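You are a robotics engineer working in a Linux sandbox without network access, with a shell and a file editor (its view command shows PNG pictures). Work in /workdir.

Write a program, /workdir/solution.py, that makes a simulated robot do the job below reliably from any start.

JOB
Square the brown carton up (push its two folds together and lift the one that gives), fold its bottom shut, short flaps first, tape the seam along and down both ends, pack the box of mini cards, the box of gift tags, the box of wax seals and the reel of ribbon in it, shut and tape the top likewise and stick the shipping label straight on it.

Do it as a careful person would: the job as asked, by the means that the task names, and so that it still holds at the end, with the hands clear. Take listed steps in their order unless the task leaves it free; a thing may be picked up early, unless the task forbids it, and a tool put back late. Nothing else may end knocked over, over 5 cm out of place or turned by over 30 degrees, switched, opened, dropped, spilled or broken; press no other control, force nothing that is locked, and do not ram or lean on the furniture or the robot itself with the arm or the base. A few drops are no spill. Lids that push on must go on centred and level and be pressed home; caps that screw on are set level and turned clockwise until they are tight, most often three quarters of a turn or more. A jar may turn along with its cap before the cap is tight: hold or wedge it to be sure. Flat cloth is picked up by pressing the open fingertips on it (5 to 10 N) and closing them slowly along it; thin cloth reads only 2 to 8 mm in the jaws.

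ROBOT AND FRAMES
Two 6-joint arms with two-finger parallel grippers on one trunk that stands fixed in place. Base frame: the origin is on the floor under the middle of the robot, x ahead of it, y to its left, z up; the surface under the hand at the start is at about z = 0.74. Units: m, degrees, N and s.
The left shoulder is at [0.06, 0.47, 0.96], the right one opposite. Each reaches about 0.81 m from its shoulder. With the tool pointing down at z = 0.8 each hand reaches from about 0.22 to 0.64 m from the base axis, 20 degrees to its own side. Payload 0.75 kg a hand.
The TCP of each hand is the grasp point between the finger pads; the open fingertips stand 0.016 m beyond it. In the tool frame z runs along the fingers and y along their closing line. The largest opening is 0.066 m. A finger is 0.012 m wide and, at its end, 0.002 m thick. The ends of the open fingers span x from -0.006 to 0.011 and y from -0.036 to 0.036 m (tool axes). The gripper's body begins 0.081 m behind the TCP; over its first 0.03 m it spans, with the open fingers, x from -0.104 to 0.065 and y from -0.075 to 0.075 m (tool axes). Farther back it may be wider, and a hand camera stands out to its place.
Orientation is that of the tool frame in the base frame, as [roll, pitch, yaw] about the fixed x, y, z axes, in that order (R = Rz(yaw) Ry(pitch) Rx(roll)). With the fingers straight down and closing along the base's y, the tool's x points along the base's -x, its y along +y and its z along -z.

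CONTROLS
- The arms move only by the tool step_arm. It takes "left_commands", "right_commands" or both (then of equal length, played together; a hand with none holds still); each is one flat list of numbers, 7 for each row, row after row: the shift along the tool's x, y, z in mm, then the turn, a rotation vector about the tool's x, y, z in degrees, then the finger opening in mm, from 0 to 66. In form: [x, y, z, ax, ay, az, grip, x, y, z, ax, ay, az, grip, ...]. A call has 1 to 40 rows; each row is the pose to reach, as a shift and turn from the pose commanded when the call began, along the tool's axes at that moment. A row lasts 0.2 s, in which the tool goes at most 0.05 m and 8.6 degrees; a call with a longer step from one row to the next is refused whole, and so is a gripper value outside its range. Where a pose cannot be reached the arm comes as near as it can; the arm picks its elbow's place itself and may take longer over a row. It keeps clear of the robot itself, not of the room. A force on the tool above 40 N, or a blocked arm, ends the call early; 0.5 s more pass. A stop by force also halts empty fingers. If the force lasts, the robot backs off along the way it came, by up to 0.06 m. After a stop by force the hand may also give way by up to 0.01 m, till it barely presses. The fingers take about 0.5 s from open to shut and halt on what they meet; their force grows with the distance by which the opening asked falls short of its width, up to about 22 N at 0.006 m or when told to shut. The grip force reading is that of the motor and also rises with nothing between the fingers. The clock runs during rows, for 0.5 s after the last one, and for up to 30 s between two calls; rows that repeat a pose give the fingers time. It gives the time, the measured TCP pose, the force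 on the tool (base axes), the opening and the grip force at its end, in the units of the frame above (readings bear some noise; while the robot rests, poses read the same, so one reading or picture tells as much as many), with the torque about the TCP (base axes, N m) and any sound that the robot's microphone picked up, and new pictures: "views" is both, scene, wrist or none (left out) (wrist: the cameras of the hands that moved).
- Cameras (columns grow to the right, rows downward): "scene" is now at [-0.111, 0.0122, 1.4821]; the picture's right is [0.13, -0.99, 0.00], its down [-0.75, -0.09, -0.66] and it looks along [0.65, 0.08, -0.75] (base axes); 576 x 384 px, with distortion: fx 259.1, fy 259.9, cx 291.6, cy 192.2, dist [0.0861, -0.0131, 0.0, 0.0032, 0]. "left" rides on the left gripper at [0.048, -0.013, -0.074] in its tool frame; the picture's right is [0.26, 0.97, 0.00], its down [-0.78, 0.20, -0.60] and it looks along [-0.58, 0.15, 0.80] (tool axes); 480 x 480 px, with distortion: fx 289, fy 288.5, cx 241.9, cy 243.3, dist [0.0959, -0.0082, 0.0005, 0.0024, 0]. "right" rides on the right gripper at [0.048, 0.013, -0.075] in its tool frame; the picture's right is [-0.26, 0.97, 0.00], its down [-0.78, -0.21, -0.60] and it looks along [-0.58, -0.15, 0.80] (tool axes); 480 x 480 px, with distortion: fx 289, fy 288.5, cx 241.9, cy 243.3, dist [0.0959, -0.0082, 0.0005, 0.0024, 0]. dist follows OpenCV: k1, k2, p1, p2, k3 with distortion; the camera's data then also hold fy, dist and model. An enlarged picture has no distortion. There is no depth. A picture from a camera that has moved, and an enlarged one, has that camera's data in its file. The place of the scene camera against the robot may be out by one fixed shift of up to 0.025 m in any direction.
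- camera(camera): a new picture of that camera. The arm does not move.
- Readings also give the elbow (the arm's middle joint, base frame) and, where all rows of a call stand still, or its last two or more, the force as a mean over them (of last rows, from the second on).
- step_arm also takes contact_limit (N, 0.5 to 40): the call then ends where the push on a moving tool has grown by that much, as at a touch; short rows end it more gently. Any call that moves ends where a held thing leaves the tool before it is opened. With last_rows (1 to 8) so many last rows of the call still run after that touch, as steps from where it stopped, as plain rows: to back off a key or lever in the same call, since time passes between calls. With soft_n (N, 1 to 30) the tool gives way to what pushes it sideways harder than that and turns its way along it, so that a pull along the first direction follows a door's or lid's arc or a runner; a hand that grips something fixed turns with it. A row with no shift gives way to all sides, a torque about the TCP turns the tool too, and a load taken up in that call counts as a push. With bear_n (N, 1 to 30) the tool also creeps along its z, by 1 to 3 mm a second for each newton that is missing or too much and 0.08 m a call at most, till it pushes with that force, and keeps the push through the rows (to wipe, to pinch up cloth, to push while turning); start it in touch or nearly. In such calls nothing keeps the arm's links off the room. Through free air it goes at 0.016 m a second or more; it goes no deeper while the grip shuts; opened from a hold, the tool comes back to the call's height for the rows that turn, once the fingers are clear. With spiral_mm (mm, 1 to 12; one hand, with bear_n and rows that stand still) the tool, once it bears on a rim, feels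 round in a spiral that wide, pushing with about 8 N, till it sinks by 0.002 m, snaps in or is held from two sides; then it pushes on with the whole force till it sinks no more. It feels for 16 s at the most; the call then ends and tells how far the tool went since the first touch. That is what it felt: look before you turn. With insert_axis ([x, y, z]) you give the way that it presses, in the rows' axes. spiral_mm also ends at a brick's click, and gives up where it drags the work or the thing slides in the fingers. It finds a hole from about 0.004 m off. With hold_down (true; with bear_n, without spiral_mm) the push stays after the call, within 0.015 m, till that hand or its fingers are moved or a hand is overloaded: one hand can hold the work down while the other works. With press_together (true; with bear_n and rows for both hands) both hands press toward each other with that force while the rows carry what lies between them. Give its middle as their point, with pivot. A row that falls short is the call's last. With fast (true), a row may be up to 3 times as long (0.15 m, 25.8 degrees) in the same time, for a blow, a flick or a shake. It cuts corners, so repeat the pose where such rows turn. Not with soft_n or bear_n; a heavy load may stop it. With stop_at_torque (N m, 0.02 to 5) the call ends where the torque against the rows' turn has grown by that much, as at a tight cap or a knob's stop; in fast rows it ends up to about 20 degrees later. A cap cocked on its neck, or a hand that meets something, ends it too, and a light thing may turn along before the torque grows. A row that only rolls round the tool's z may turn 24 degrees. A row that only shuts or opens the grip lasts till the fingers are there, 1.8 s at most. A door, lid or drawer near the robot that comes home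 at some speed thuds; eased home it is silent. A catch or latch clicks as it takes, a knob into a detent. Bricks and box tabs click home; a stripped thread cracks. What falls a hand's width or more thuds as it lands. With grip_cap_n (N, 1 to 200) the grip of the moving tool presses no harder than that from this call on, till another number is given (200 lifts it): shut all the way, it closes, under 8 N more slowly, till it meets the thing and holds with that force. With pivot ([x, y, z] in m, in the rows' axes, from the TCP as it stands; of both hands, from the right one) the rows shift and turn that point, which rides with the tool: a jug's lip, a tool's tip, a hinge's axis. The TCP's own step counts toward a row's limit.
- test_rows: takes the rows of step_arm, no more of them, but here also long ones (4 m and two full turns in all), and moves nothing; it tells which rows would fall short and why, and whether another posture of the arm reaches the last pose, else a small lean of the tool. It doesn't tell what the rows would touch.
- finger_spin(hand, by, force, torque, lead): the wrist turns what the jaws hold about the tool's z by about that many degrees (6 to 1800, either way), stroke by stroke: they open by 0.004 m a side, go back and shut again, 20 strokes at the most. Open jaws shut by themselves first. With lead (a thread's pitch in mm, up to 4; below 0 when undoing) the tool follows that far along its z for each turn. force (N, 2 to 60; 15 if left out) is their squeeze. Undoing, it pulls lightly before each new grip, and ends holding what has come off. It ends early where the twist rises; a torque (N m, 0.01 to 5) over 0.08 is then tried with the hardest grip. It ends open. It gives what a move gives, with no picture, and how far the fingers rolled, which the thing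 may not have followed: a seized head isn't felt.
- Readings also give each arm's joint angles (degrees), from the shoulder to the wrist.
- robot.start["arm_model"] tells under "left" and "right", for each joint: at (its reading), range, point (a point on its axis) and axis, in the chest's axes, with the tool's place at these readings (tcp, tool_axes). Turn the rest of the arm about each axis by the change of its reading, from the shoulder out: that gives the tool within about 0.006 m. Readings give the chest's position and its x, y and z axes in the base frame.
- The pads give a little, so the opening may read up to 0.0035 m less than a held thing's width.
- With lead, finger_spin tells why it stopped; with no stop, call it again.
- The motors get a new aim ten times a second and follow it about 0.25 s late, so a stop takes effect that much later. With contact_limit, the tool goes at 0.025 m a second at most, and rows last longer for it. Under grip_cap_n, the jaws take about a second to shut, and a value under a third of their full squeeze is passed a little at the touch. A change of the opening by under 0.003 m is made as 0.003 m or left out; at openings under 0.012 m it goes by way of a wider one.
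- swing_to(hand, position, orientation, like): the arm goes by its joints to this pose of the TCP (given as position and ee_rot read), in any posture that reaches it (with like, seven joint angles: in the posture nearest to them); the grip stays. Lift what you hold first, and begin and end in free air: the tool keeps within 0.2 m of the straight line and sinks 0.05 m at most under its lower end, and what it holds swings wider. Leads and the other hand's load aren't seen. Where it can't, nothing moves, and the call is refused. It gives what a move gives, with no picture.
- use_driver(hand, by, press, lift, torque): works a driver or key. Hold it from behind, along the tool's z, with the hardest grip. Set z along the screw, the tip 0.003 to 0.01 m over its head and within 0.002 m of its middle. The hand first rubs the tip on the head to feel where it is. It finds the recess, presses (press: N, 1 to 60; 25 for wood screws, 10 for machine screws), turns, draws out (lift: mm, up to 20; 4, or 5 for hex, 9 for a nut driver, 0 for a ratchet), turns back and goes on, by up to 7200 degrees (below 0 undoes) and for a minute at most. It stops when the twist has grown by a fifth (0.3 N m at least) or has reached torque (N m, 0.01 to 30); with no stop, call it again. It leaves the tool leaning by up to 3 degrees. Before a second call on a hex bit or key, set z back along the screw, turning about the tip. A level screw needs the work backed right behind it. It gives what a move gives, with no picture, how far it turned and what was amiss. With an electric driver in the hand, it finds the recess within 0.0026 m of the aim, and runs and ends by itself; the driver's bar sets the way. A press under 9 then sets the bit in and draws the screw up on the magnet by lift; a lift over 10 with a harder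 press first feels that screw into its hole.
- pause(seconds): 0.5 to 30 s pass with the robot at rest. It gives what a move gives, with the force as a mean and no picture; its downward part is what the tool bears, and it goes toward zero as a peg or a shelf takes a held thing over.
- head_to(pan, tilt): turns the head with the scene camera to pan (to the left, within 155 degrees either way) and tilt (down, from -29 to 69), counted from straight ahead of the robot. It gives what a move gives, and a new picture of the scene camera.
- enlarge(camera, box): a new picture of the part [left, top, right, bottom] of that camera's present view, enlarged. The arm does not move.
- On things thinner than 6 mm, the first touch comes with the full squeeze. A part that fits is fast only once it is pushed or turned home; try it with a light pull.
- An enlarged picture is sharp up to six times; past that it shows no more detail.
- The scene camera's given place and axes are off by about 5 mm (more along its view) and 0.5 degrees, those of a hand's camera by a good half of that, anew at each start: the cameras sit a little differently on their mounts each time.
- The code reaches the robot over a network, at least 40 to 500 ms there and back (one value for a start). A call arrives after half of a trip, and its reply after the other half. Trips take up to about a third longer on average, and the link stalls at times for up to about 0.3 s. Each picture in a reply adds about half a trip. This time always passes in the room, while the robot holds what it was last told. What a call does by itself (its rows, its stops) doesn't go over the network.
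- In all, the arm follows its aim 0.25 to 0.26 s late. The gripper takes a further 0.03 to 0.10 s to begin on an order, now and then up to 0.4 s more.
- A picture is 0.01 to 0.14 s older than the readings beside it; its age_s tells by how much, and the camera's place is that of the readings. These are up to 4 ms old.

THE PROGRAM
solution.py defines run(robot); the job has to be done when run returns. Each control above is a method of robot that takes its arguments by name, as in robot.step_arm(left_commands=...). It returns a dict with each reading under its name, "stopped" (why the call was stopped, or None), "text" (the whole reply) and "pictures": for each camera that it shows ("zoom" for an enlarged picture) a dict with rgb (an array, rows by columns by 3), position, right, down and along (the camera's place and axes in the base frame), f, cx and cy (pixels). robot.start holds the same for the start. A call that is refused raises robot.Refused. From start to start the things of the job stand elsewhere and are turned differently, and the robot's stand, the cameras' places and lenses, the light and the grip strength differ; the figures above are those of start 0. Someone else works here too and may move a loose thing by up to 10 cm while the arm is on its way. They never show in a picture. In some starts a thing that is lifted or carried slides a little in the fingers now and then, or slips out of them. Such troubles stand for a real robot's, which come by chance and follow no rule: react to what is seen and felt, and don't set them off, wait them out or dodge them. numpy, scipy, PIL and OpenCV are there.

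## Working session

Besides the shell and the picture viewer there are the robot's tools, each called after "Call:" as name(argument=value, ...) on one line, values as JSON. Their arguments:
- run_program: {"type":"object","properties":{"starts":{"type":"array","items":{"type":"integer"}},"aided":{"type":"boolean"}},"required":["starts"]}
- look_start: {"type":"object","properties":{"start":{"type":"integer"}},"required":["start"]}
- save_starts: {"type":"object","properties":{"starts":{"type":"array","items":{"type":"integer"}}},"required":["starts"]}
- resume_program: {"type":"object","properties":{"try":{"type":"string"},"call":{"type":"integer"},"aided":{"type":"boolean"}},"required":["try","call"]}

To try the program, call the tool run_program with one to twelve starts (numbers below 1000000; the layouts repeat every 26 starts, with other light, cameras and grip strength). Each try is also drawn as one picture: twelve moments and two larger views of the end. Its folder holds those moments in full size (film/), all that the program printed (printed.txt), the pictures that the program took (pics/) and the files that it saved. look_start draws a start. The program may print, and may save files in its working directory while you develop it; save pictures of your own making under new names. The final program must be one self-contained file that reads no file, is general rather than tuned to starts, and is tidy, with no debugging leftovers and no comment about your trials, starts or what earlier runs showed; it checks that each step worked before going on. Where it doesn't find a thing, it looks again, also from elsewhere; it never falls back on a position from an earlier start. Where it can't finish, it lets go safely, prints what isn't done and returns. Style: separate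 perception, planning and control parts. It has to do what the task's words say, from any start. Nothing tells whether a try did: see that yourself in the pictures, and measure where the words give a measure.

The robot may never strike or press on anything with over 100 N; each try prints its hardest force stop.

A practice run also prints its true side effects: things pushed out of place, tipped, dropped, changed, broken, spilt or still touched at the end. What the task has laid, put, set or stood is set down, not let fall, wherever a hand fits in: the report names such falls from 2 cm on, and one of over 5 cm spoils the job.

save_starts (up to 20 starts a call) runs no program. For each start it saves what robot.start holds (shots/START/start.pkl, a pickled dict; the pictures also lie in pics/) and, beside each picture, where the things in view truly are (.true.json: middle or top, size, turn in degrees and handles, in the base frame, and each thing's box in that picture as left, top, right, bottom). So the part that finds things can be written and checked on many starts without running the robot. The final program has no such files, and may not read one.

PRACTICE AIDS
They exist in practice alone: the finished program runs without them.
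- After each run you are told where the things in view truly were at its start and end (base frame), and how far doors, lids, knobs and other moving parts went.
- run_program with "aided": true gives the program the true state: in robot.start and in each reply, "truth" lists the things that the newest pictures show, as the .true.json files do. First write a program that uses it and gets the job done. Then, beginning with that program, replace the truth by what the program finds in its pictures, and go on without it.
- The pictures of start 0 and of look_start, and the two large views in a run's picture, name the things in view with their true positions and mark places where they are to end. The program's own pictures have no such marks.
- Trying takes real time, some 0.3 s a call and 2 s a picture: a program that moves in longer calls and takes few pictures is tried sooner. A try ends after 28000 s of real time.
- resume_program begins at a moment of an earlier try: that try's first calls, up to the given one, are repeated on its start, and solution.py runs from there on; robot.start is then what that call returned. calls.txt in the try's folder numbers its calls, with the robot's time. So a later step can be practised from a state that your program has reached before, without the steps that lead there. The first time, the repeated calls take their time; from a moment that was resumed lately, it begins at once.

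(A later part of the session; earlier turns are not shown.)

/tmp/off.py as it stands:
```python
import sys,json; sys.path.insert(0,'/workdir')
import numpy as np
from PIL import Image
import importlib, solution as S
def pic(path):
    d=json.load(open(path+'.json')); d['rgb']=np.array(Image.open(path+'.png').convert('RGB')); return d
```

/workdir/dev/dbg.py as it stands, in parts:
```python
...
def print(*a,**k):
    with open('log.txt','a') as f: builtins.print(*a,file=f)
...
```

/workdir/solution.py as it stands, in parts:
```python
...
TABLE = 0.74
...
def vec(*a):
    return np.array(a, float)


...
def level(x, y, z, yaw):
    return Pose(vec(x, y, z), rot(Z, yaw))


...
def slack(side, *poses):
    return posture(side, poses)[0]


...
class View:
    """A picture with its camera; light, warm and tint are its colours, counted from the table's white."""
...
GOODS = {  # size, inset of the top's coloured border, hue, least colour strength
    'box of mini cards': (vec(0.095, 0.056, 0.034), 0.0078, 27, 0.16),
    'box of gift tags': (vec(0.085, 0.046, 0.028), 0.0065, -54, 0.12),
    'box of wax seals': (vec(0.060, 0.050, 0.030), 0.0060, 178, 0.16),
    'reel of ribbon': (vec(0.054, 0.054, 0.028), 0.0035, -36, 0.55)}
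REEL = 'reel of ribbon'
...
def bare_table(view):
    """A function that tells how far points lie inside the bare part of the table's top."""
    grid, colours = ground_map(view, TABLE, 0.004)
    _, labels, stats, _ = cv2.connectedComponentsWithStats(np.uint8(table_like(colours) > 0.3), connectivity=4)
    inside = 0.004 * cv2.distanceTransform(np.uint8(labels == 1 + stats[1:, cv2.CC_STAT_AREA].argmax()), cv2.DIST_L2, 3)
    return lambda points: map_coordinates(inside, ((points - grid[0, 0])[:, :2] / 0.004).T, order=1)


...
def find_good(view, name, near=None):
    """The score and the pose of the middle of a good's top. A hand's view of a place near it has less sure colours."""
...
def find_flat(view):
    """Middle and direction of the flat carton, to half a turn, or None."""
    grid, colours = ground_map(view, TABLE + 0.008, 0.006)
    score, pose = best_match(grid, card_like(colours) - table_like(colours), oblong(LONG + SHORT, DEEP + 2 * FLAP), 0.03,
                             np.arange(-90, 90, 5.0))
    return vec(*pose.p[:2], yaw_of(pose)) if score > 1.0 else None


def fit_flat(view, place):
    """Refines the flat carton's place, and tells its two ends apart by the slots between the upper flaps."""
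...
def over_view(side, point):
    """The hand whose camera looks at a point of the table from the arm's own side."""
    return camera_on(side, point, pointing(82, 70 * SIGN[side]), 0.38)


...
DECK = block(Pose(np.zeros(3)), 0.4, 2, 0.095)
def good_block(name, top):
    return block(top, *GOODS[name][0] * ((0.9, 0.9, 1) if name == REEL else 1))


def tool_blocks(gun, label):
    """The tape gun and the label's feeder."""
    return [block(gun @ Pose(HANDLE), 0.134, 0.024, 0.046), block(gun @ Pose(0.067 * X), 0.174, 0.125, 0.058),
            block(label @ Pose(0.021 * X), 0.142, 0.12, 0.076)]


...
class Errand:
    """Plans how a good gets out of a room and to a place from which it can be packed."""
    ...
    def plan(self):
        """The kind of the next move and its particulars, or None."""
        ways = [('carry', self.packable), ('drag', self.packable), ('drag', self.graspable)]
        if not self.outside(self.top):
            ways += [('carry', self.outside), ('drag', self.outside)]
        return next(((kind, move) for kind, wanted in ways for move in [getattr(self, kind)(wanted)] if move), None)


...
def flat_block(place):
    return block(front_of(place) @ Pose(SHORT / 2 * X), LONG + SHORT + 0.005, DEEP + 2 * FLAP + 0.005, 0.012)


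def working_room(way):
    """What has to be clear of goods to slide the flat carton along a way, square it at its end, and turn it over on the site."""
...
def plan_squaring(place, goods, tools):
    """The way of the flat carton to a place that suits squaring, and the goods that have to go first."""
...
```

View /workdir/out/a.png

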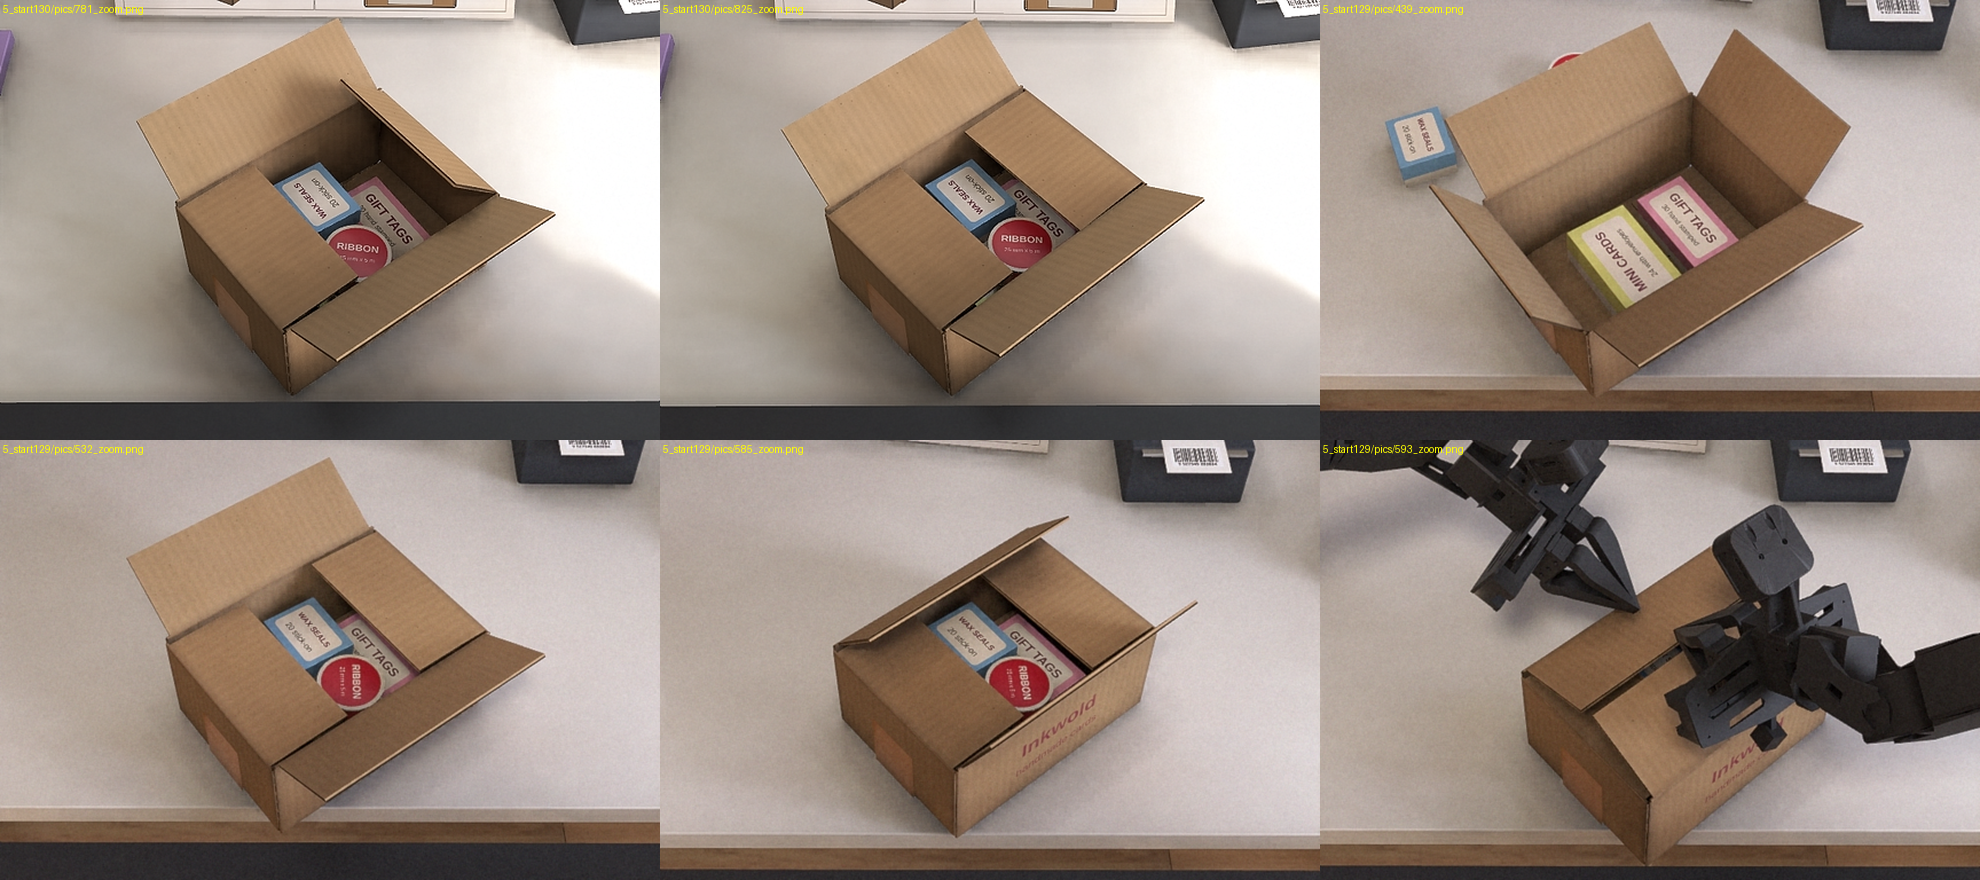

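```bash
cd /workdir; cat > /tmp/t7.py <<'E'
exec(open('/tmp/off.py').read())
from solution import *
import glob,os
d='/workdir/runs/105_start130/pics/'
for a,b in ((139,141),(152,154),(164,166),(176,178),(188,190),(201,203),(213,215),(225,227),(237,239),(250,252),(262,264),(275,277),(289,291)):
    v=View(pic(d+f'{a}_zoom')); sc=View(pic(d+f'{a-1}_scene'))
    pl=fit_flat(v,find_flat(sc))[0]; w=View(pic(d+f'{b}_zoom'))
    G={n:find_good(w,n)[1] for n in GOODS}
    if a==139: tools=tool_blocks(level(0.47,-0.465,0.769,11),level(0.631,-0.293,0.815,8))
    way,inw=plan_squaring(pl,G,tools); o=''
    if a in(139,176,225,250,262) and inw:
        n=inw[0]; e=Errand(n,G[n],[DECK,flat_block(pl)]+tools+[good_block(m,t) for m,t in G.items() if m!=n],working_room(way),bare_table(sc)); p=e.plan()
        o=(len(e.holds),p and (p[0],p[1][0],np.round(p[1][1][-1].p-p[1][1][0].p,3),round(float(np.degrees(np.arcsin(-p[1][1][0].R[2,2]))))) )
    print(a,np.round(pl,3),np.round(G[REEL].p[:2],3),np.round(way[-1],2),inw,o)
for x in (0.27,0.35,0.45,0.55,0.62):
    print(x,[ (round(slack('left',over_view('left',vec(x,y,TABLE)))),np.round(over_view('left',vec(x,y,TABLE)).p[:2],2).tolist()) for y in (0.0,0.2,0.3,0.4,0.47)])
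E
python3 /tmp/t7.py; cat dev/dbg.py | sed -n 1,60p; cat dev/mk.sh; cat exp/wq.py
```

```text
import os, json, pickle, builtins, warnings, time, traceback, copyreg, io
warnings.filterwarnings('ignore')
np.set_printoptions(precision=4,suppress=True,linewidth=200)
def print(*a,**k):
    with open('log.txt','a') as f: builtins.print(*a,file=f)
def truth_of(reply):
    return {t['name']: t for t in (reply.get('truth') or [])}
def f3(v): return np.round(np.asarray(v,float),4).tolist()
def mm(v): return np.round(1000*np.asarray(v,float),1).tolist()
def pack(o):
    if callable(o): return None
    if isinstance(o,dict): return {k:pack(v) for k,v in o.items()}
    if type(o) in (list,tuple): return type(o)(pack(v) for v in o)
    if isinstance(o,View): return {'__c':'View','K':o.K,'dist':o.dist,'pose':pack(o.pose),'shape':o.light.shape}
    if hasattr(o,'__dict__'): return {'__c':type(o).__name__,**pack(o.__dict__)}
    return o.copy() if isinstance(o,np.ndarray) else o
def unpack(o):
    if isinstance(o,dict):
        d={k:unpack(v) for k,v in o.items() if k!='__c'}
        if '__c' not in o: return d
        if o['__c']=='function': return None
        c=globals()[o['__c']]; n=c.__new__(c); n.__dict__.update(d)
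        if c is View: n.light=np.zeros(d['shape'],np.float32)
        return n
    return type(o)(unpack(v) for v in o) if type(o) in (list,tuple) else o
class DRig(Rig):
    """Rig with logging, and with its state saved at each call so that tries can be resumed."""
    def __init__(self, robot):
        super().__init__(robot)
        os.makedirs('pic',exist_ok=True); self.trace=[]; self.n=0; self.truth=truth_of(robot.start); self.states={}; self.fresh=self.truth
    def resume(self,run,call):
        S=pickle.load(open(f'/workdir/runs/{run}/state.pkl','rb')); self.states={k:v for k,v in S.items() if k<=call}
        st=unpack(S[call]); self.n=call; self.truth={**st['truth'],**self.truth}
        self.__dict__.update(st['rig']); self.job.__dict__.update(st['job']); self.job.eyes.__dict__.update(st['eyes'])
    def snap(self):
        J=self.job
        self.states[self.n]=pack(dict(rig={k:getattr(self,k) for k in ('arm','grip','calibration','heard')}|{'last':{k:v for k,v in self.last.items() if k not in('pictures','truth','arm_model')}},truth=self.truth,
            job={k:v for k,v in J.__dict__.items() if k not in('rig','eyes')},eyes={k:v for k,v in J.eyes.__dict__.items() if k!='rig'}))
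    def dump(self,say=True):
        self.snap(); pickle.dump(self.states,open('state.pkl','wb')); pickle.dump(self.trace,open('trace.pkl','wb'))
        if self.trace and say: print('wall',round(self.trace[-1]['wall']-self.trace[0]['wall']),'s, sim',self.last['t'],'calls',self.n)
    def call(self,name,**a):
        self.snap()
        try: r=super().call(name,**a)
        except Refusal as e: self.n+=1; print(f'  #{self.n} {name} REFUSED',str(e)[:150]); raise
        self.n+=1
        self.truth.update(truth_of(r))
        extra=[l for l in r['text'].split('\n') if not l.startswith(('left_','right_','chest','head pan','t:'))]
        extra=[l[:110] for l in extra if l!='taken' and 'joints allow' not in l and not l.startswith(('stops so far','stopped in'))]
        self.trace.append(dict(n=self.n,name=name,args=a,reply={k:v for k,v in r.items() if k!='pictures'},wall=time.time()))
        for c,p in (r.get('pictures') or {}).items():
            cv2.imwrite(f'pic/{self.n:03d}_{c}.png',p['rgb'][...,::-1]); self.trace[-1].setdefault('pics',{})[c]={k:v for k,v in p.items() if k!='rgb'}
        if r.get('truth'): self.fresh=truth_of(r)
        extra=[l for l in extra if 'rip' not in l or 'snap' in l]
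        if (extra and name!='enlarge') or r.get('stopped'): print(f'  #{self.n} {name} stopped={str(r.get("stopped"))[:90]} {extra}')
        return r
    def play(self,tracks,**o):
        for s,t in tracks.items():
            over=max(norm(reach_of(s,P)) for P,_ in t)-STRETCH
            if over>0.002: print(f'  !! #{self.n+1} {s} beyond reach by {over:.3f}')
#!/bin/bash
# usage: mk.sh experiment.py
cd /workdir; cat dev/base.py dev/camera.py dev/shapes.py dev/find.py dev/plan.py dev/motion.py dev/eyes.py dev/world.py dev/job.py dev/dbg.py "$@" > solution.py; python3 -m py_compile solution.py; python3 -m pyflakes solution.py 2>/dev/null | grep undefined
exit 0
def tape_note(S,tag,s=0.0,radius=0.19):
    J=S.world; g=J.rig; G0=g.pose('right')@S.grip.inv()
    print(f'#{g.n} {tag} kin roller {mm(J.rim.inv()@(G0@ROLLER)-CARD*Z)} w {g.width("right")} F {(J.rim.R.T@g.force("right")).round(0).tolist()}')
def carry_note(J,tag): pass
def label_note(J,tag=''):
    g=J.rig; t=g.fresh.get('shipping label')
    if tag=='end':
        try:
            C,w=true_carton(g); top=level(*C.p[:2],J.rim.p[2]+CARD,yaw_of(C))
            print(f'#{g.n}',tag,'label in top',mm(top.inv()@np.array(t['centre'])),'yaw',round(wrap(t['yaw']+90-yaw_of(C),180),1),'tilt',t['tilt'],t['foot_top_z'])
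        except Exception as e: print(f'#{g.n}',tag,'label: no truth')
def whole(g,J):
    names='calibrate square short tape turn pack short2 tape2 label'.split(); steps=[(n,s.run) for n,(_,s) in zip(names,stages(J))]
    for name,step in steps:
        print(f'=== {name} from call {g.n} t={g.last["t"]}')
        try: step()
        except Flaw as f: print('FLAW',f)
        g.dump(False)
run=experiment(whole)Traceback (most recent call last):
  File "/tmp/t7.py", line 13, in <module>
    o=(len(e.holds),p and (p[0],p[1][0],np.round(p[1][1][-1].p-p[1][1][0].p,3),round(float(np.degrees(np.arcsin(-p[1][1][0].R[2,2]))))) )
                                                 ^^^^^^^^^^^^^
AttributeError: 'int' object has no attribute 'p'
```

```bash
cd /workdir; wc -l dev/*.py solution.py
```

```text
   197 dev/base.py
    68 dev/camera.py
    48 dev/clear.py
    10 dev/crop.py
   152 dev/dbg.py
    54 dev/dry.py
     8 dev/ed.py
    26 dev/eyes.py
     8 dev/far.py
    22 dev/final.py
   273 dev/find.py
    72 dev/geo.py
    23 dev/gunrep.py
   712 dev/job.py
    19 dev/maps.py
    24 dev/mm.py
    15 dev/montage.py
   170 dev/motion.py
   470 dev/plan.py
   108 dev/shapes.py
     9 dev/sheet.py
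    48 dev/tidy_test.py
    12 dev/tips.py
    45 dev/tools.py
    16 dev/undef.py
    10 dev/walls.py
   127 dev/world.py
  2144 solution.py
  4890 total
```

```bash
cd /workdir; sed -n 1,520p dev/job.py
```

```text
class Skill:
    """A part of the job."""

    def __init__(self, world):
        self.world, self.rig = world, world.rig

    def persist(self, action, tries=3):
        """Does something; after a trouble, it clears the hands and begins again."""
        for _ in range(tries - 1):
            try:
                return action()
            except Trouble as trouble:
                print(f'#{self.rig.n} TROUBLE', trouble, where())  #R print('Trying again, as %s.' % trouble)
                self.rig.withdraw()
        return action()


class Calibrating(Skill):
    def calibrate(self):
        """Learns the errors of joints and cameras from pictures of the flat carton."""
        rig, world = self.rig, self.world
        rig.calibration = Calibration()
        place, view = world.see_flat()
        sights = [('scene', view, None, sight_flat(view, place))]
        for side in SIDES:
            for pose in calibration_poses(side, vec(*place[:2], TABLE)):
                with contextlib.suppress(Refusal):
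                    rig.swing(side, pose)
                    rig.call('pause', seconds=0.5)
                    view = world.eyes.hand(side)
                    sights.append((side, view, rig.joints(side), sight_flat(view, place)))
            rig.park(side)
        if norm((world.see_flat()[0] - place) * (1, 1, 0.003)) > 0.003:
            raise Trouble('the flat carton does not lie still')
        _, miss = rig.calibration.fit([sight for sight in sights if sight[3] is not None], place)
        print('calibration', miss, [s[3] is not None for s in sights], rig.calibration.zero, rig.calibration.mount)  #D
        if miss > 0.002:
            raise Trouble('the cameras and arms could not be calibrated')
        for side in SIDES:
            rig.swing(side, parked(side))

    def run(self):
        self.persist(self.calibrate)


class Handling(Skill):
    """Moves the goods."""

    def take(self, name, side, hold):
        """Tells whether the good was where it had been seen, and is in the hand now."""
        rig, top = self.rig, self.world.goods[name]
        pose = top @ grasp(*hold)
        rig.swing(side, raised(side, backed(pose, 0.07)), pose)
        rig.go({side: backed(pose, 0.07)}, grip=66)
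        rig.settle(side)
        score, seen = find_good(self.world.eyes.hand(side), name, near=top.p)
        turn = wrap(yaw_of(seen) - yaw_of(top), 180)
        print(f'#{rig.n} hand', name, side, hold, round(float(score), 2), mm(seen.p - top.p), round(turn, 1))  #D
        if score > 0.3 and norm(seen.p - top.p) < 0.015 and abs(turn) < 10:
            pose = level(*seen.p, yaw_of(top) + turn) @ grasp(*hold)
            rig.go({side: backed(pose, 0.028)}, speed=0.1)
            rig.settle(side)
            rig.go({side: pose}, speed=0.05)
            rig.jaws(side, 0)
            print('   width', rig.width(side))  #D
            if abs(rig.width(side) + 0.002 - GOODS[name][0][1]) > 0.005:
                rig.jaws(side, 66)
        rig.go({side: [backed(pose, 0.06), raised(side, backed(pose, 0.06))]}, speed=0.12)
        return rig.holds(side)

    def set_down(self, side, pose, height):
        """Lowers what the hand holds from a height to its place, and lets go."""
        rig, over = self.rig, raised(side, pose, height)
        rig.swing(side, raised(side, pose), over, pose)
        rig.go({side: over}, speed=0.1)
        rig.settle(side)
        if not rig.holds(side):
            raise Slipped('what the hand held has left it')
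        rig.go({side: pose}, speed=0.06)
        rig.jaws(side, 1000 * rig.width(side) + 9)
        rig.go({side: [backed(pose, 0.03), over, raised(side, pose)]}, speed=0.1)

    def drag(self, ways):
        """Presses the shut fingertips on something and takes it along."""
        rig = self.rig
        for s, way in ways.items():
            rig.swing(s, raised(s, way[0]), *way)
        rig.go({s: way[0].shifted(0.02 * Z) for s, way in ways.items()}, grip=0)
        rig.settle(*ways)
        rig.go({s: [pose.shifted(-0.009 * Z) for pose in way] for s, way in ways.items()}, speed=0.05)
        rig.go({s: [way[-1].shifted(0.03 * Z), raised(s, way[-1])] for s, way in ways.items()}, speed=0.12)

    def shift(self, name, carton, room):
        """Makes the next move that brings a good out of a room and within easy reach. Tells whether there was one."""
        world = self.world
        errand = Errand(name, world.goods[name], world.obstacles(name) + carton, room, world.bare).plan()
        if errand:
            kind, (side, *move) = errand
            print(f'#{self.rig.n}', kind, name, side, f3((move[1] if kind == 'carry' else move[0][-1]).p))  #D
            if kind == 'drag':
                self.drag({side: move[0]})
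            elif self.take(name, side, move[0]):
                self.set_down(side, move[1].shifted(0.001 * Z), 0.81)
            self.rig.park()
        return bool(errand)


class Squaring(Handling):
    def __init__(self, world):
        super().__init__(world)
        self.lifts, self.radius = itertools.cycle((-0.001, -0.0025, 0, -0.0015, 0.001, -0.003)), FACE

    def make_room(self):
        """Moves goods out of the way, and slides the flat carton to where both hands can work on it."""
        world, stuck = self.world, set()
        world.tools = tool_blocks(world.see_gun(), world.see_label())
        for _ in range(16):
            place = world.see_flat()[0]
            world.see_goods()
            way, in_way = plan_squaring(place, world.goods, world.tools)
            print(f'#{self.rig.n} flat', f3(place), '->', f3(way[-1]), in_way)  #D
            awkward = [name for name, top in world.goods.items()
                       if name not in stuck and not packing_grasp(name, top, [DECK] + world.tools)]
            for name in sorted(in_way, key=lambda name: -world.goods[name].p[1]) + awkward:
                if self.shift(name, [flat_block(place)], working_room(way)):
                    break
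                stuck.add(name)
            else:
                if norm((way[-1] - place) * (1, 1, 0.002)) < 0.005:
                    world.front, world.corner = front_of(place), 2.0
                    return
                self.drag(plan_slide(way))
        raise Trouble('no room could be made for the carton')

    def reach_folds(self, right, pitch):
        """Sets the left fingertips against the near fold, and the right ones at a pose."""
        rig, front, corner = self.rig, self.world.front, self.world.corner
        rig.swing('left', stop_pose(front, 0.02, 0.12, pitch), *(stop_pose(front, 0, 0, steep) for steep in (pitch, 48, 38)))
        rig.swing('right', right.shifted(0.1 * Z), *(lift_pose(front, angle) for angle in range(0, 151, 15)))
        self.world.see_lying(corner)
        if norm(self.world.front.p - front.p) > 0.008:
            raise Trouble('the carton does not lie still')
        rig.go({'left': stop_pose(front, 0.004, 0.016, pitch), 'right': right.shifted(0.012 * Z)}, grip=50)
        rig.settle(*SIDES)
        rig.go({'left': stop_pose(front, 0.004, -0.004, pitch), 'right': right}, speed=0.04)
        self.world.front = front

    def lift_fold(self):
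        """Pushes the two folds of the flat carton together, and lifts the one that gives."""
        rig, front, lift = self.rig, self.world.front, next(self.lifts)
        self.reach_folds(fold_pose(front, 0, -0.012, lift), 73)
        rig.go({'right': fold_pose(front, 0, -0.003, lift)}, speed=0.04)
        rig.settle('right', within=0.0012)
        rig.show('near', ['right'])  #D
        rig.go({'right': [fold_pose(front, 0, 0.007, lift), fold_pose(front, 0, 0.016, lift + 0.003)]}, speed=0.03)
        rig.show('pushed', ['right'])  #D
        rig.go({'right': [fold_pose(front, *step) for step in ((7, 0.017), (10, 0.024), (15, 0.03))]}, speed=0.04)
        self.world.see_lying(3, 24, 36, 48)
        if self.world.corner < 20:
            raise Trouble('the fold does not rise')

    def meet_fold(self):
        """Sets the fingertips on the raised fold of a carton that has sprung part of the way back."""
        front, angle = self.world.front, self.world.corner + 1.4 + 400 * next(self.lifts)
        self.reach_folds(lift_pose(front, angle, SHORT + 0.02), 73)
        self.rig.settle('right', within=0.0012)
        self.rig.go({'right': [lift_pose(front, angle, SHORT + 0.002), lift_pose(front, angle + 1.2, SHORT - 0.01)]}, speed=0.03)

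    def sweep(self, angles):
        """Takes the fold round through these angles, bearing on it no harder than is needed to keep the carton down."""
        for angle in angles:
            self.rig.go({'right': lift_pose(self.world.front, angle, self.radius)}, speed=0.055)
            print('    sweep', round(angle), mm(self.radius), mm(radius_of(self.world.front, self.rig.pose('right'))), self.rig.force('right'))  #D
            self.radius = max(self.radius + max(0.0004 * (norm(self.rig.force('right')) - 22), -0.003), FACE)

    def raise_walls(self):
        rig, world = self.rig, self.world
        self.radius = max(radius_of(world.front, rig.pose('right')) - 0.005, FACE)
        self.sweep(np.arange(64, world.corner + 3, -8)[::-1])
        world.see_lying(52, 64)
        if world.corner < 56:
            raise Trouble('the walls do not rise')
        rig.go({'left': stop_pose(world.front, -0.002, 0, 38)})

    def bend_creases(self):
        """Swings the walls past square, and holds them there for so long that they stay square."""
        rig, world, angle = self.rig, self.world, WIDEST + 2
        self.sweep((72, 82, 92))
        world.see_lying(80, 92)
        if world.corner < 83:
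            raise Trouble('the walls do not follow the hand')
        self.sweep((102, 112, 122))
        rig.go({'left': [stop_pose(world.front, 0.05, 0.03, 38), stop_pose(world.front, 0.11, 0.15, 38)]})
        world.see_lying(112, 124)
        for _ in range(3):
            self.sweep([angle])
            world.see_lying(124, 135)
            if world.corner > WIDEST - 1:
                break
            angle += min(1 + WIDEST - world.corner, 6)
        rig.call('pause', seconds=5)
        back = [lift_pose(world.front, a, self.radius + 0.008) for a in np.linspace(angle - 5, 70, 7)]
        rig.go({'right': back + [lift_pose(world.front, 45, 0.22), lift_pose(world.front, 45, 0.22).shifted(0.08 * Z)]}, speed=0.12)
        rig.park('right', 'left')
        world.see_lying(78, 90)

    def square(self):
        world = self.world
        try:
            if world.front is not None:
                world.see_lying()
        except Trouble:
            world.front = None
        if world.front is None or world.corner < 7:
            self.make_room()
            self.lift_fold()
            self.raise_walls()
        elif world.corner < 62:
            self.meet_fold()
            self.raise_walls()
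        elif world.corner < 88:
            self.reach_folds(lift_pose(world.front, world.corner - 14), 38)
            self.radius = FACE
        if world.corner < 88:
            self.bend_creases()
        if world.corner < 88:
            raise Trouble('the carton does not stay square')

    def stand_up(self):
        """Takes the squared carton by a flap and stands it upside down on the site."""
        rig, world = self.rig, self.world
        self.square()
        start = lying_carton(*world.front.p[:2], yaw_of(world.front), world.corner).pose
        poses = standing_up(start.shifted(SHORT / 2 * cos(world.corner) * start.R[:, 0]), SITE)
        before, way, after = pinch_ways(poses)
        rig.swing('left', *before, *way)
        rig.go({'left': before[1:]}, grip=45)
        rig.settle('left')
        rig.go({'left': way[0]}, speed=0.08)
        rig.jaws('left', 0)
        rig.show('pinch', ['left'])  #D
        if not rig.holds('left'):
            raise Trouble('the flap is not between the fingers')
        rig.go({'left': way[1:]}, speed=0.1)
        rig.settle('left')
        rig.go({'left': after[0]}, speed=0.04)
        rig.jaws('left', 30)
        rig.go({'left': after[1:]})
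        rig.park('left')
        world.expect_standing(SITE, upright=False)
        world.see_standing(spread=4)

    def run(self):
        self.persist(self.stand_up, 10)


class Placing(Skill):
    """Moves the standing carton."""

    def carry(self, plan):
        """Takes the carton between the shut fingertips of both hands, moves it and lets go."""
        if plan is None:
            raise Trouble('the carton is out of reach')
        rig = self.rig
        come, ways, leave = ({s: plan[s][part] for s in SIDES} for part in range(3))
        for s in SIDES:
            rig.swing(s, *come[s], *ways[s])
            rig.go({s: come[s][1:]}, grip=0)
        rig.settle(*SIDES)
        rig.go({s: ways[s][0] for s in SIDES}, speed=0.03)
        rig.go({s: ways[s][1:-1] for s in SIDES}, speed=0.07, spin=28)
        carry_note(self.world, 'carried')  #D
        with contextlib.suppress(Stopped):
            rig.go({s: ways[s][-1] for s in SIDES}, speed=0.04)
        carry_note(self.world, 'down')  #D
        rig.go({s: leave[s][0] for s in SIDES}, speed=0.04, grip=12)
        carry_note(self.world, 'left')  #D
        rig.go({s: leave[s][1:] for s in SIDES})
        rig.park()

    def centre(self, site, leeway):
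        """Brings the carton to a site, unless it has been seen near enough to it."""
        world = self.world
        for _ in range(3):
            if norm(world.rim.p[:2] - site[:2]) < leeway and abs(yaw_of(world.rim) - site[2]) < 350 * leeway:
                return
            self.carry(moving_over(world.rim, world.flaps, site))
            world.rim, leeway = rim_of(site, world.upright), leeway + 0.003
            world.see_standing(spread=4)


class Folding(Placing):
    def __init__(self, world):
        super().__init__(world)
        self.jammed = False

    def push_short_flaps(self):
        """Pushes both short flaps in at once; they spring half of the way back."""
        rig, world = self.rig, self.world
        world.see_standing()
        self.centre(PACKING_SITE if world.upright else SITE, 0.035)
        rim, start = world.rim, min(world.flaps[1], world.flaps[3], 0)
        for s in SIDES:
            rig.swing(s, short_flap_pose(rim, s, start, 0.14, 0.06), *(short_flap_pose(rim, s, a) for a in (start, 45, 90)))
        rig.go({s: short_flap_pose(rim, s, start, gap=0.025) for s in SIDES}, grip=0)
        rig.settle(*SIDES)
        rig.go({s: [short_flap_pose(rim, s, a) for a in np.linspace(start, 88, 7)] for s in SIDES}, speed=0.05)
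        rig.go({s: [short_flap_pose(rim, s, a) for a in (70, 40)] + [short_flap_pose(rim, s, 0, 0.13, 0.05)] for s in SIDES}, speed=0.1)
        rig.park()
        world.see_standing((world.flaps[0], 48, world.flaps[2], 48), world.flaps)
        if min(world.flaps[1], world.flaps[3]) < 25:
            raise Trouble('the short flaps do not fold')

    def crease(self, side, opening=21):
        """Folds a short flap against its wall between the jaws, and holds it there for so long that it stays down."""
        rig, world, flap = self.rig, self.world, SHORT_FLAP[side]
        rig.swing(side, pliers_pose(world.rim, side, 0.1))
        rig.go({side: pliers_pose(world.rim, side, 0.06)}, grip=46)
        rig.settle(side)
        rig.go({side: pliers_pose(world.rim, side, -0.036)}, speed=0.05)
        rig.show('pliers', [side])  #D
        for step in (opening + 10, opening, opening):
            rig.jaws(side, step)
        rig.call('pause', seconds=12)
        rig.jaws(side, 46)
        rig.go({side: pliers_pose(world.rim, side, 0.1)}, speed=0.1)
        rig.park(side)
        world.see_standing(*(np.where(np.arange(4) == flap, angle, world.flaps) for angle in (92, 46)), favour=0.075)
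        if world.flaps[flap] < 82:
            raise Trouble('a short flap does not stay down')

    def fold_long_flaps(self):
        """Pushes both long flaps down, and leaves the left hand holding them across the seam."""
        rig, world = self.rig, self.world
        rim = world.rim
        ways = {s: long_flap_way(rim, s, min(world.flaps[LONG_FLAP[s]], 0)) for s in SIDES}
        for s in SIDES:
            rig.swing(s, *ways[s])
        rig.go({s: ways[s][1] for s in SIDES}, grip=0)
        rig.settle(*SIDES)
        self.jammed = True
        rig.go({s: ways[s][2:] for s in SIDES}, speed=0.05)
        self.jammed = False
        world.flaps = vec(45, 92, 45, 92)
        world.see_standing((85, 92, 85, 92), spread=8)
        if norm(world.rim.p - rim.p) > 0.005:
            rim = world.rim
            rig.go({s: [long_flap_pose(rim, s, *step) for step in LONG_FOLD[s][2:]] for s in SIDES}, speed=0.05)
        rig.go({'left': [long_flap_pose(rim, 'left', 0.045, 0.03), long_flap_pose(rim, 'left', 0.03, 0.065)]}, speed=0.1)
        rig.go({'left': hold_pose(rim, 0.045, 0.018, 0.052)}, grip=66)
        rig.settle('left')
        rig.go({'left': [hold_pose(rim, 0.045, *step) for step in ((0.012, 0.036), (0.002, 0.018), (-0.002, -0.028))]}, speed=0.05)
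        rig.go({'right': [long_flap_pose(rim, 'right', 0.04, 0.025), long_flap_pose(rim, 'right', -0.06, 0.1)]}, speed=0.1)
        rig.park('right')
        world.see_standing(SHUT, spread=3)
        if min(world.flaps) < 82:
            raise Trouble('the long flaps do not shut')

    def run(self):
        self.persist(self.push_short_flaps)
        for side in SIDES:
            self.persist(lambda: self.crease(side))


class Taping(Folding):
    def __init__(self, world):
        super().__init__(world)
        self.home, self.grip, self.depth = None, None, 0.0

    def pick_gun(self):
        rig, world = self.rig, self.world
        for _ in range(3):
            gun = world.see_gun()
            way = [gun_lifted(gun, rise, 80 - 0.35 * rise) for rise in range(0, 41, 10)]
            way += [Pose(way[-1].p + up * Z, gun.R @ pointing(56, 0)) for up in (0.06, 0.17)]
            rig.swing('right', way[0].shifted(0.15 * Z), *way)
            rig.go({'right': way[0].shifted(0.05 * Z)}, grip=44)
            rig.settle('right')
            if norm(find_gun(world.eyes.close_up(gun.p, 0.2), gun.p)[1] @ ROLL - gun @ ROLL) < 0.005:
                rig.go({'right': way[0]}, speed=0.05)
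                rig.jaws('right', 0)
                if abs(rig.width('right') - 0.022) < 0.004:
                    if self.home is None or norm(gun.p - self.home.p) > 0.03:
                        self.home = gun
                    return rig.go({'right': way[1:]}, speed=0.1)
                rig.jaws('right', 44)
            rig.go({'right': way[0].shifted(0.15 * Z)})
            rig.park('right')
        raise Trouble('the tape gun could not be taken')

    def swing_gun(self):
        """Tilts the hand until the gun has swung to the angle that suits taping."""
        pitch = 27
        for _ in range(4):
            self.rig.go({'right': gun_shown(pitch)}, spin=25)
            angle = self.world.see_grip()[1]
            if not 3 < angle < 39:
                break
            pitch = max(pitch + angle - 43, -12)
        self.rig.go({'right': gun_shown(90 - angle)}, spin=25)
        self.grip, angle = self.world.see_grip()
        if not 33 < angle < 58 or self.grip.p[0] < -0.114 or self.grip.p[2] > 0.016:
            raise Trouble('the tape gun does not sit well in the hand')

    def put_gun(self):
        """Stands the gun on its nose where that lay, and lets it swing down between the fingers."""
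        rig = self.rig
        for _ in range(3):
            with contextlib.suppress(Stopped):
                if rig.goal('right').p[2] < 1.09:
                    rig.go({'right': raised('right', rig.goal('right'), 1.1)}, speed=0.08)
        rig.go({'right': [gun_shown(pitch) for pitch in (60, 100, 62)]}, spin=30)
        grip, angle = self.world.see_grip()
        top = np.clip(angle + 50, 25, 75)
        way = [gun_lifted(self.home, top * t, 78 + (top - angle - 78) * t, grip @ PINCH) for t in np.linspace(1, 0, 15)]
        rig.go({'right': [way[0].shifted(0.1 * Z), way[0].shifted(0.02 * Z)]}, spin=25)
        rig.settle('right')
        rig.go({'right': [pose.shifted(-0.002 * Z) for pose in way]}, speed=0.08, spin=25)
        rig.jaws('right', 44)
        rig.go({'right': way[-1].shifted(0.12 * Z)}, speed=0.12)
        rig.park('right')

    def return_gun(self):
        try:
            if self.rig.holds('right'):
                self.put_gun()
        except Trouble as trouble:
            print('The tape gun has not been put back well, as %s.' % trouble)

    def roller_to(self, *places, **options):
        """Moves the gun through these places, and tells what was heard on the way."""
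        self.rig.heard = ''
        self.rig.go({'right': [gun_pose(self.world.rim, *place) @ self.grip for place in places]}, **options)
        return self.rig.heard

    def roller_height(self, hand):
        """How high the roller's axle is above the carton's upper face, with the hand at this pose."""
        return (hand @ self.grip.inv() @ ROLLER - self.world.rim.p)[2] - CARD

    def roll(self, along):
        """Rolls along the seam. Tells whether tape was heard to come off the roll; if not, the roller bears down harder from then on."""
        heard = self.roller_to((along, -self.depth, *ON_SEAM), speed=0.028)
        tape_note(self, 'roll %.3f %s' % (self.depth, heard))  #D
        if 'rip' not in heard and self.depth < 0.03:
            self.depth += 0.01
            self.roller_to((along, -self.depth, *ON_SEAM), speed=0.028)
        return 'rip' in heard and 'snap' not in heard

    def climb_edge(self, lag):
        """Takes the roller from the near wall on to the flaps. Tells whether the tape has come along in one piece."""
        self.depth = 0.012
        for up, along in ((0.021 + lag, -0.089), (0.028 + lag, -0.0855), (0.035 + lag, -0.082)):
            self.roller_to((-0.088, 0.008 + lag), (-0.088, up), speed=0.02, spin=10, rest=1)
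            heard = self.roller_to((along - 0.001, up), (along, -self.depth, *ON_SEAM), speed=0.025)
            tape_note(self, 'landed %.3f' % lag)  #D
            if self.roller_height(self.rig.pose('right')) > 0:
                return 'snap' not in heard and (self.roll(-0.052) or self.roll(-0.036))
        raise Trouble('the tape gun does not get over the edge')

    def tape_near_end(self):
        """Rolls the tape up the near wall and over its edge, pressing harder each time, until it is heard to come off the roll."""
        rig, square = self.rig, (0, 0, 88.5 - self.world.corner, 0)
        self.roller_to((0, 0.05, 3, -0.11), (-0.15, 0.05, 3, -0.06), (-0.14, 0.015, *square), (-0.13, -0.056, *square))
        rig.settle('right')
        for bend in (8, 12, 16, 19):
            self.roller_to((-0.112, -0.056, *square), (-0.104, -0.056, *square, bend), speed=0.04, spin=12)
            tape_note(self, 'in %d' % bend)  #D
            if 'rip' in self.roller_to((-0.104, -0.03, *square, bend + 1), speed=0.02):
                lag = np.clip(self.roller_height(rig.goal('right')) - self.roller_height(rig.pose('right')), 0, 0.014)
                self.roller_to((-0.104, -0.013 + lag, *square, bend + 3), speed=0.02)
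                if self.climb_edge(lag) or bend > 12:
                    return
                self.roller_to((-0.06, 0.035), (-0.135, 0.035), (-0.135, 0, *square), speed=0.08)
            self.roller_to((-0.12, -0.03, *square), speed=0.04, spin=12)
        raise Trouble('the tape does not stick')

    def tape_along(self):
        """Rolls the tape along the seam, after the left hand has made way."""
        rig, rim = self.rig, self.world.rim
        over = [hold_pose(rim, 0.045, 0, 0.02), hold_pose(rim, 0.03, 0.06, 0.03, -70), hold_pose(rim, 0, 0.055, 0.02, -75)]
        rig.go({'left': over}, speed=0.08)
        rig.go({'left': hold_pose(rim, 0, 0.055, -0.03, -75)}, speed=0.05)
        for along in (0.01, 0.055, 0.1):
            self.roll(along)

    def tape_far_end(self):
        """Presses the tape to the far wall, harder until it is heard, rolls it down, and tilts the gun until its blade cuts."""
        turn = 92.5 - self.world.corner
        self.roller_to((0.104, -0.008), (0.104, 0.016), speed=0.03)
        self.roller_to((0.11, 0.018, 20), (0.118, 0.018, 45), (0.128, 0.014, 70, 0, turn), (0.126, -0.002, 70, 0, turn),
                       speed=0.04, spin=20)
        self.rig.settle('right', within=0.003)
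        for along, up in ((0.093, -0.001), (0.083, 0.002), (0.073, 0.005)):
            if 'rip' in self.roller_to((along, up, 70, 0, turn), speed=0.025):
                break
        tape_note(self, 'pressed %.3f' % along)  #D
        self.roller_to((along, -0.03, 70, 0, turn), speed=0.02)
        tape_note(self, 'down')  #D
        self.roller_to((0.1, -0.04, 45, 0, turn), (0.1, -0.046, 28, 0, turn), speed=0.03, spin=18)
        self.roller_to((0.145, -0.046, 25, 0, turn), (0.16, 0.08, 3), speed=0.06, spin=20)

    def seal(self):
        rig, world = self.rig, self.world
        world.see_standing(world.flaps, SHUT, *((a, 92, b, 92) for a, b in itertools.product((-50, 0, 45), repeat=2)), favour=0.02)
        if self.jammed:
            self.jammed = False
            for side in SIDES:
                self.crease(side, 15)
        self.centre(TAPING_SITE, 0.013)
        self.fold_long_flaps()
        self.pick_gun()
        try:
            self.swing_gun()
            self.tape_near_end()
            self.tape_along()
            self.tape_far_end()
        finally:
            self.return_gun()
        rig.go({'left': [rig.goal('left').shifted(0.06 * Z), hold_pose(world.rim, 0, 0.07, 0.08, -75)]})
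        rig.park('left')
```

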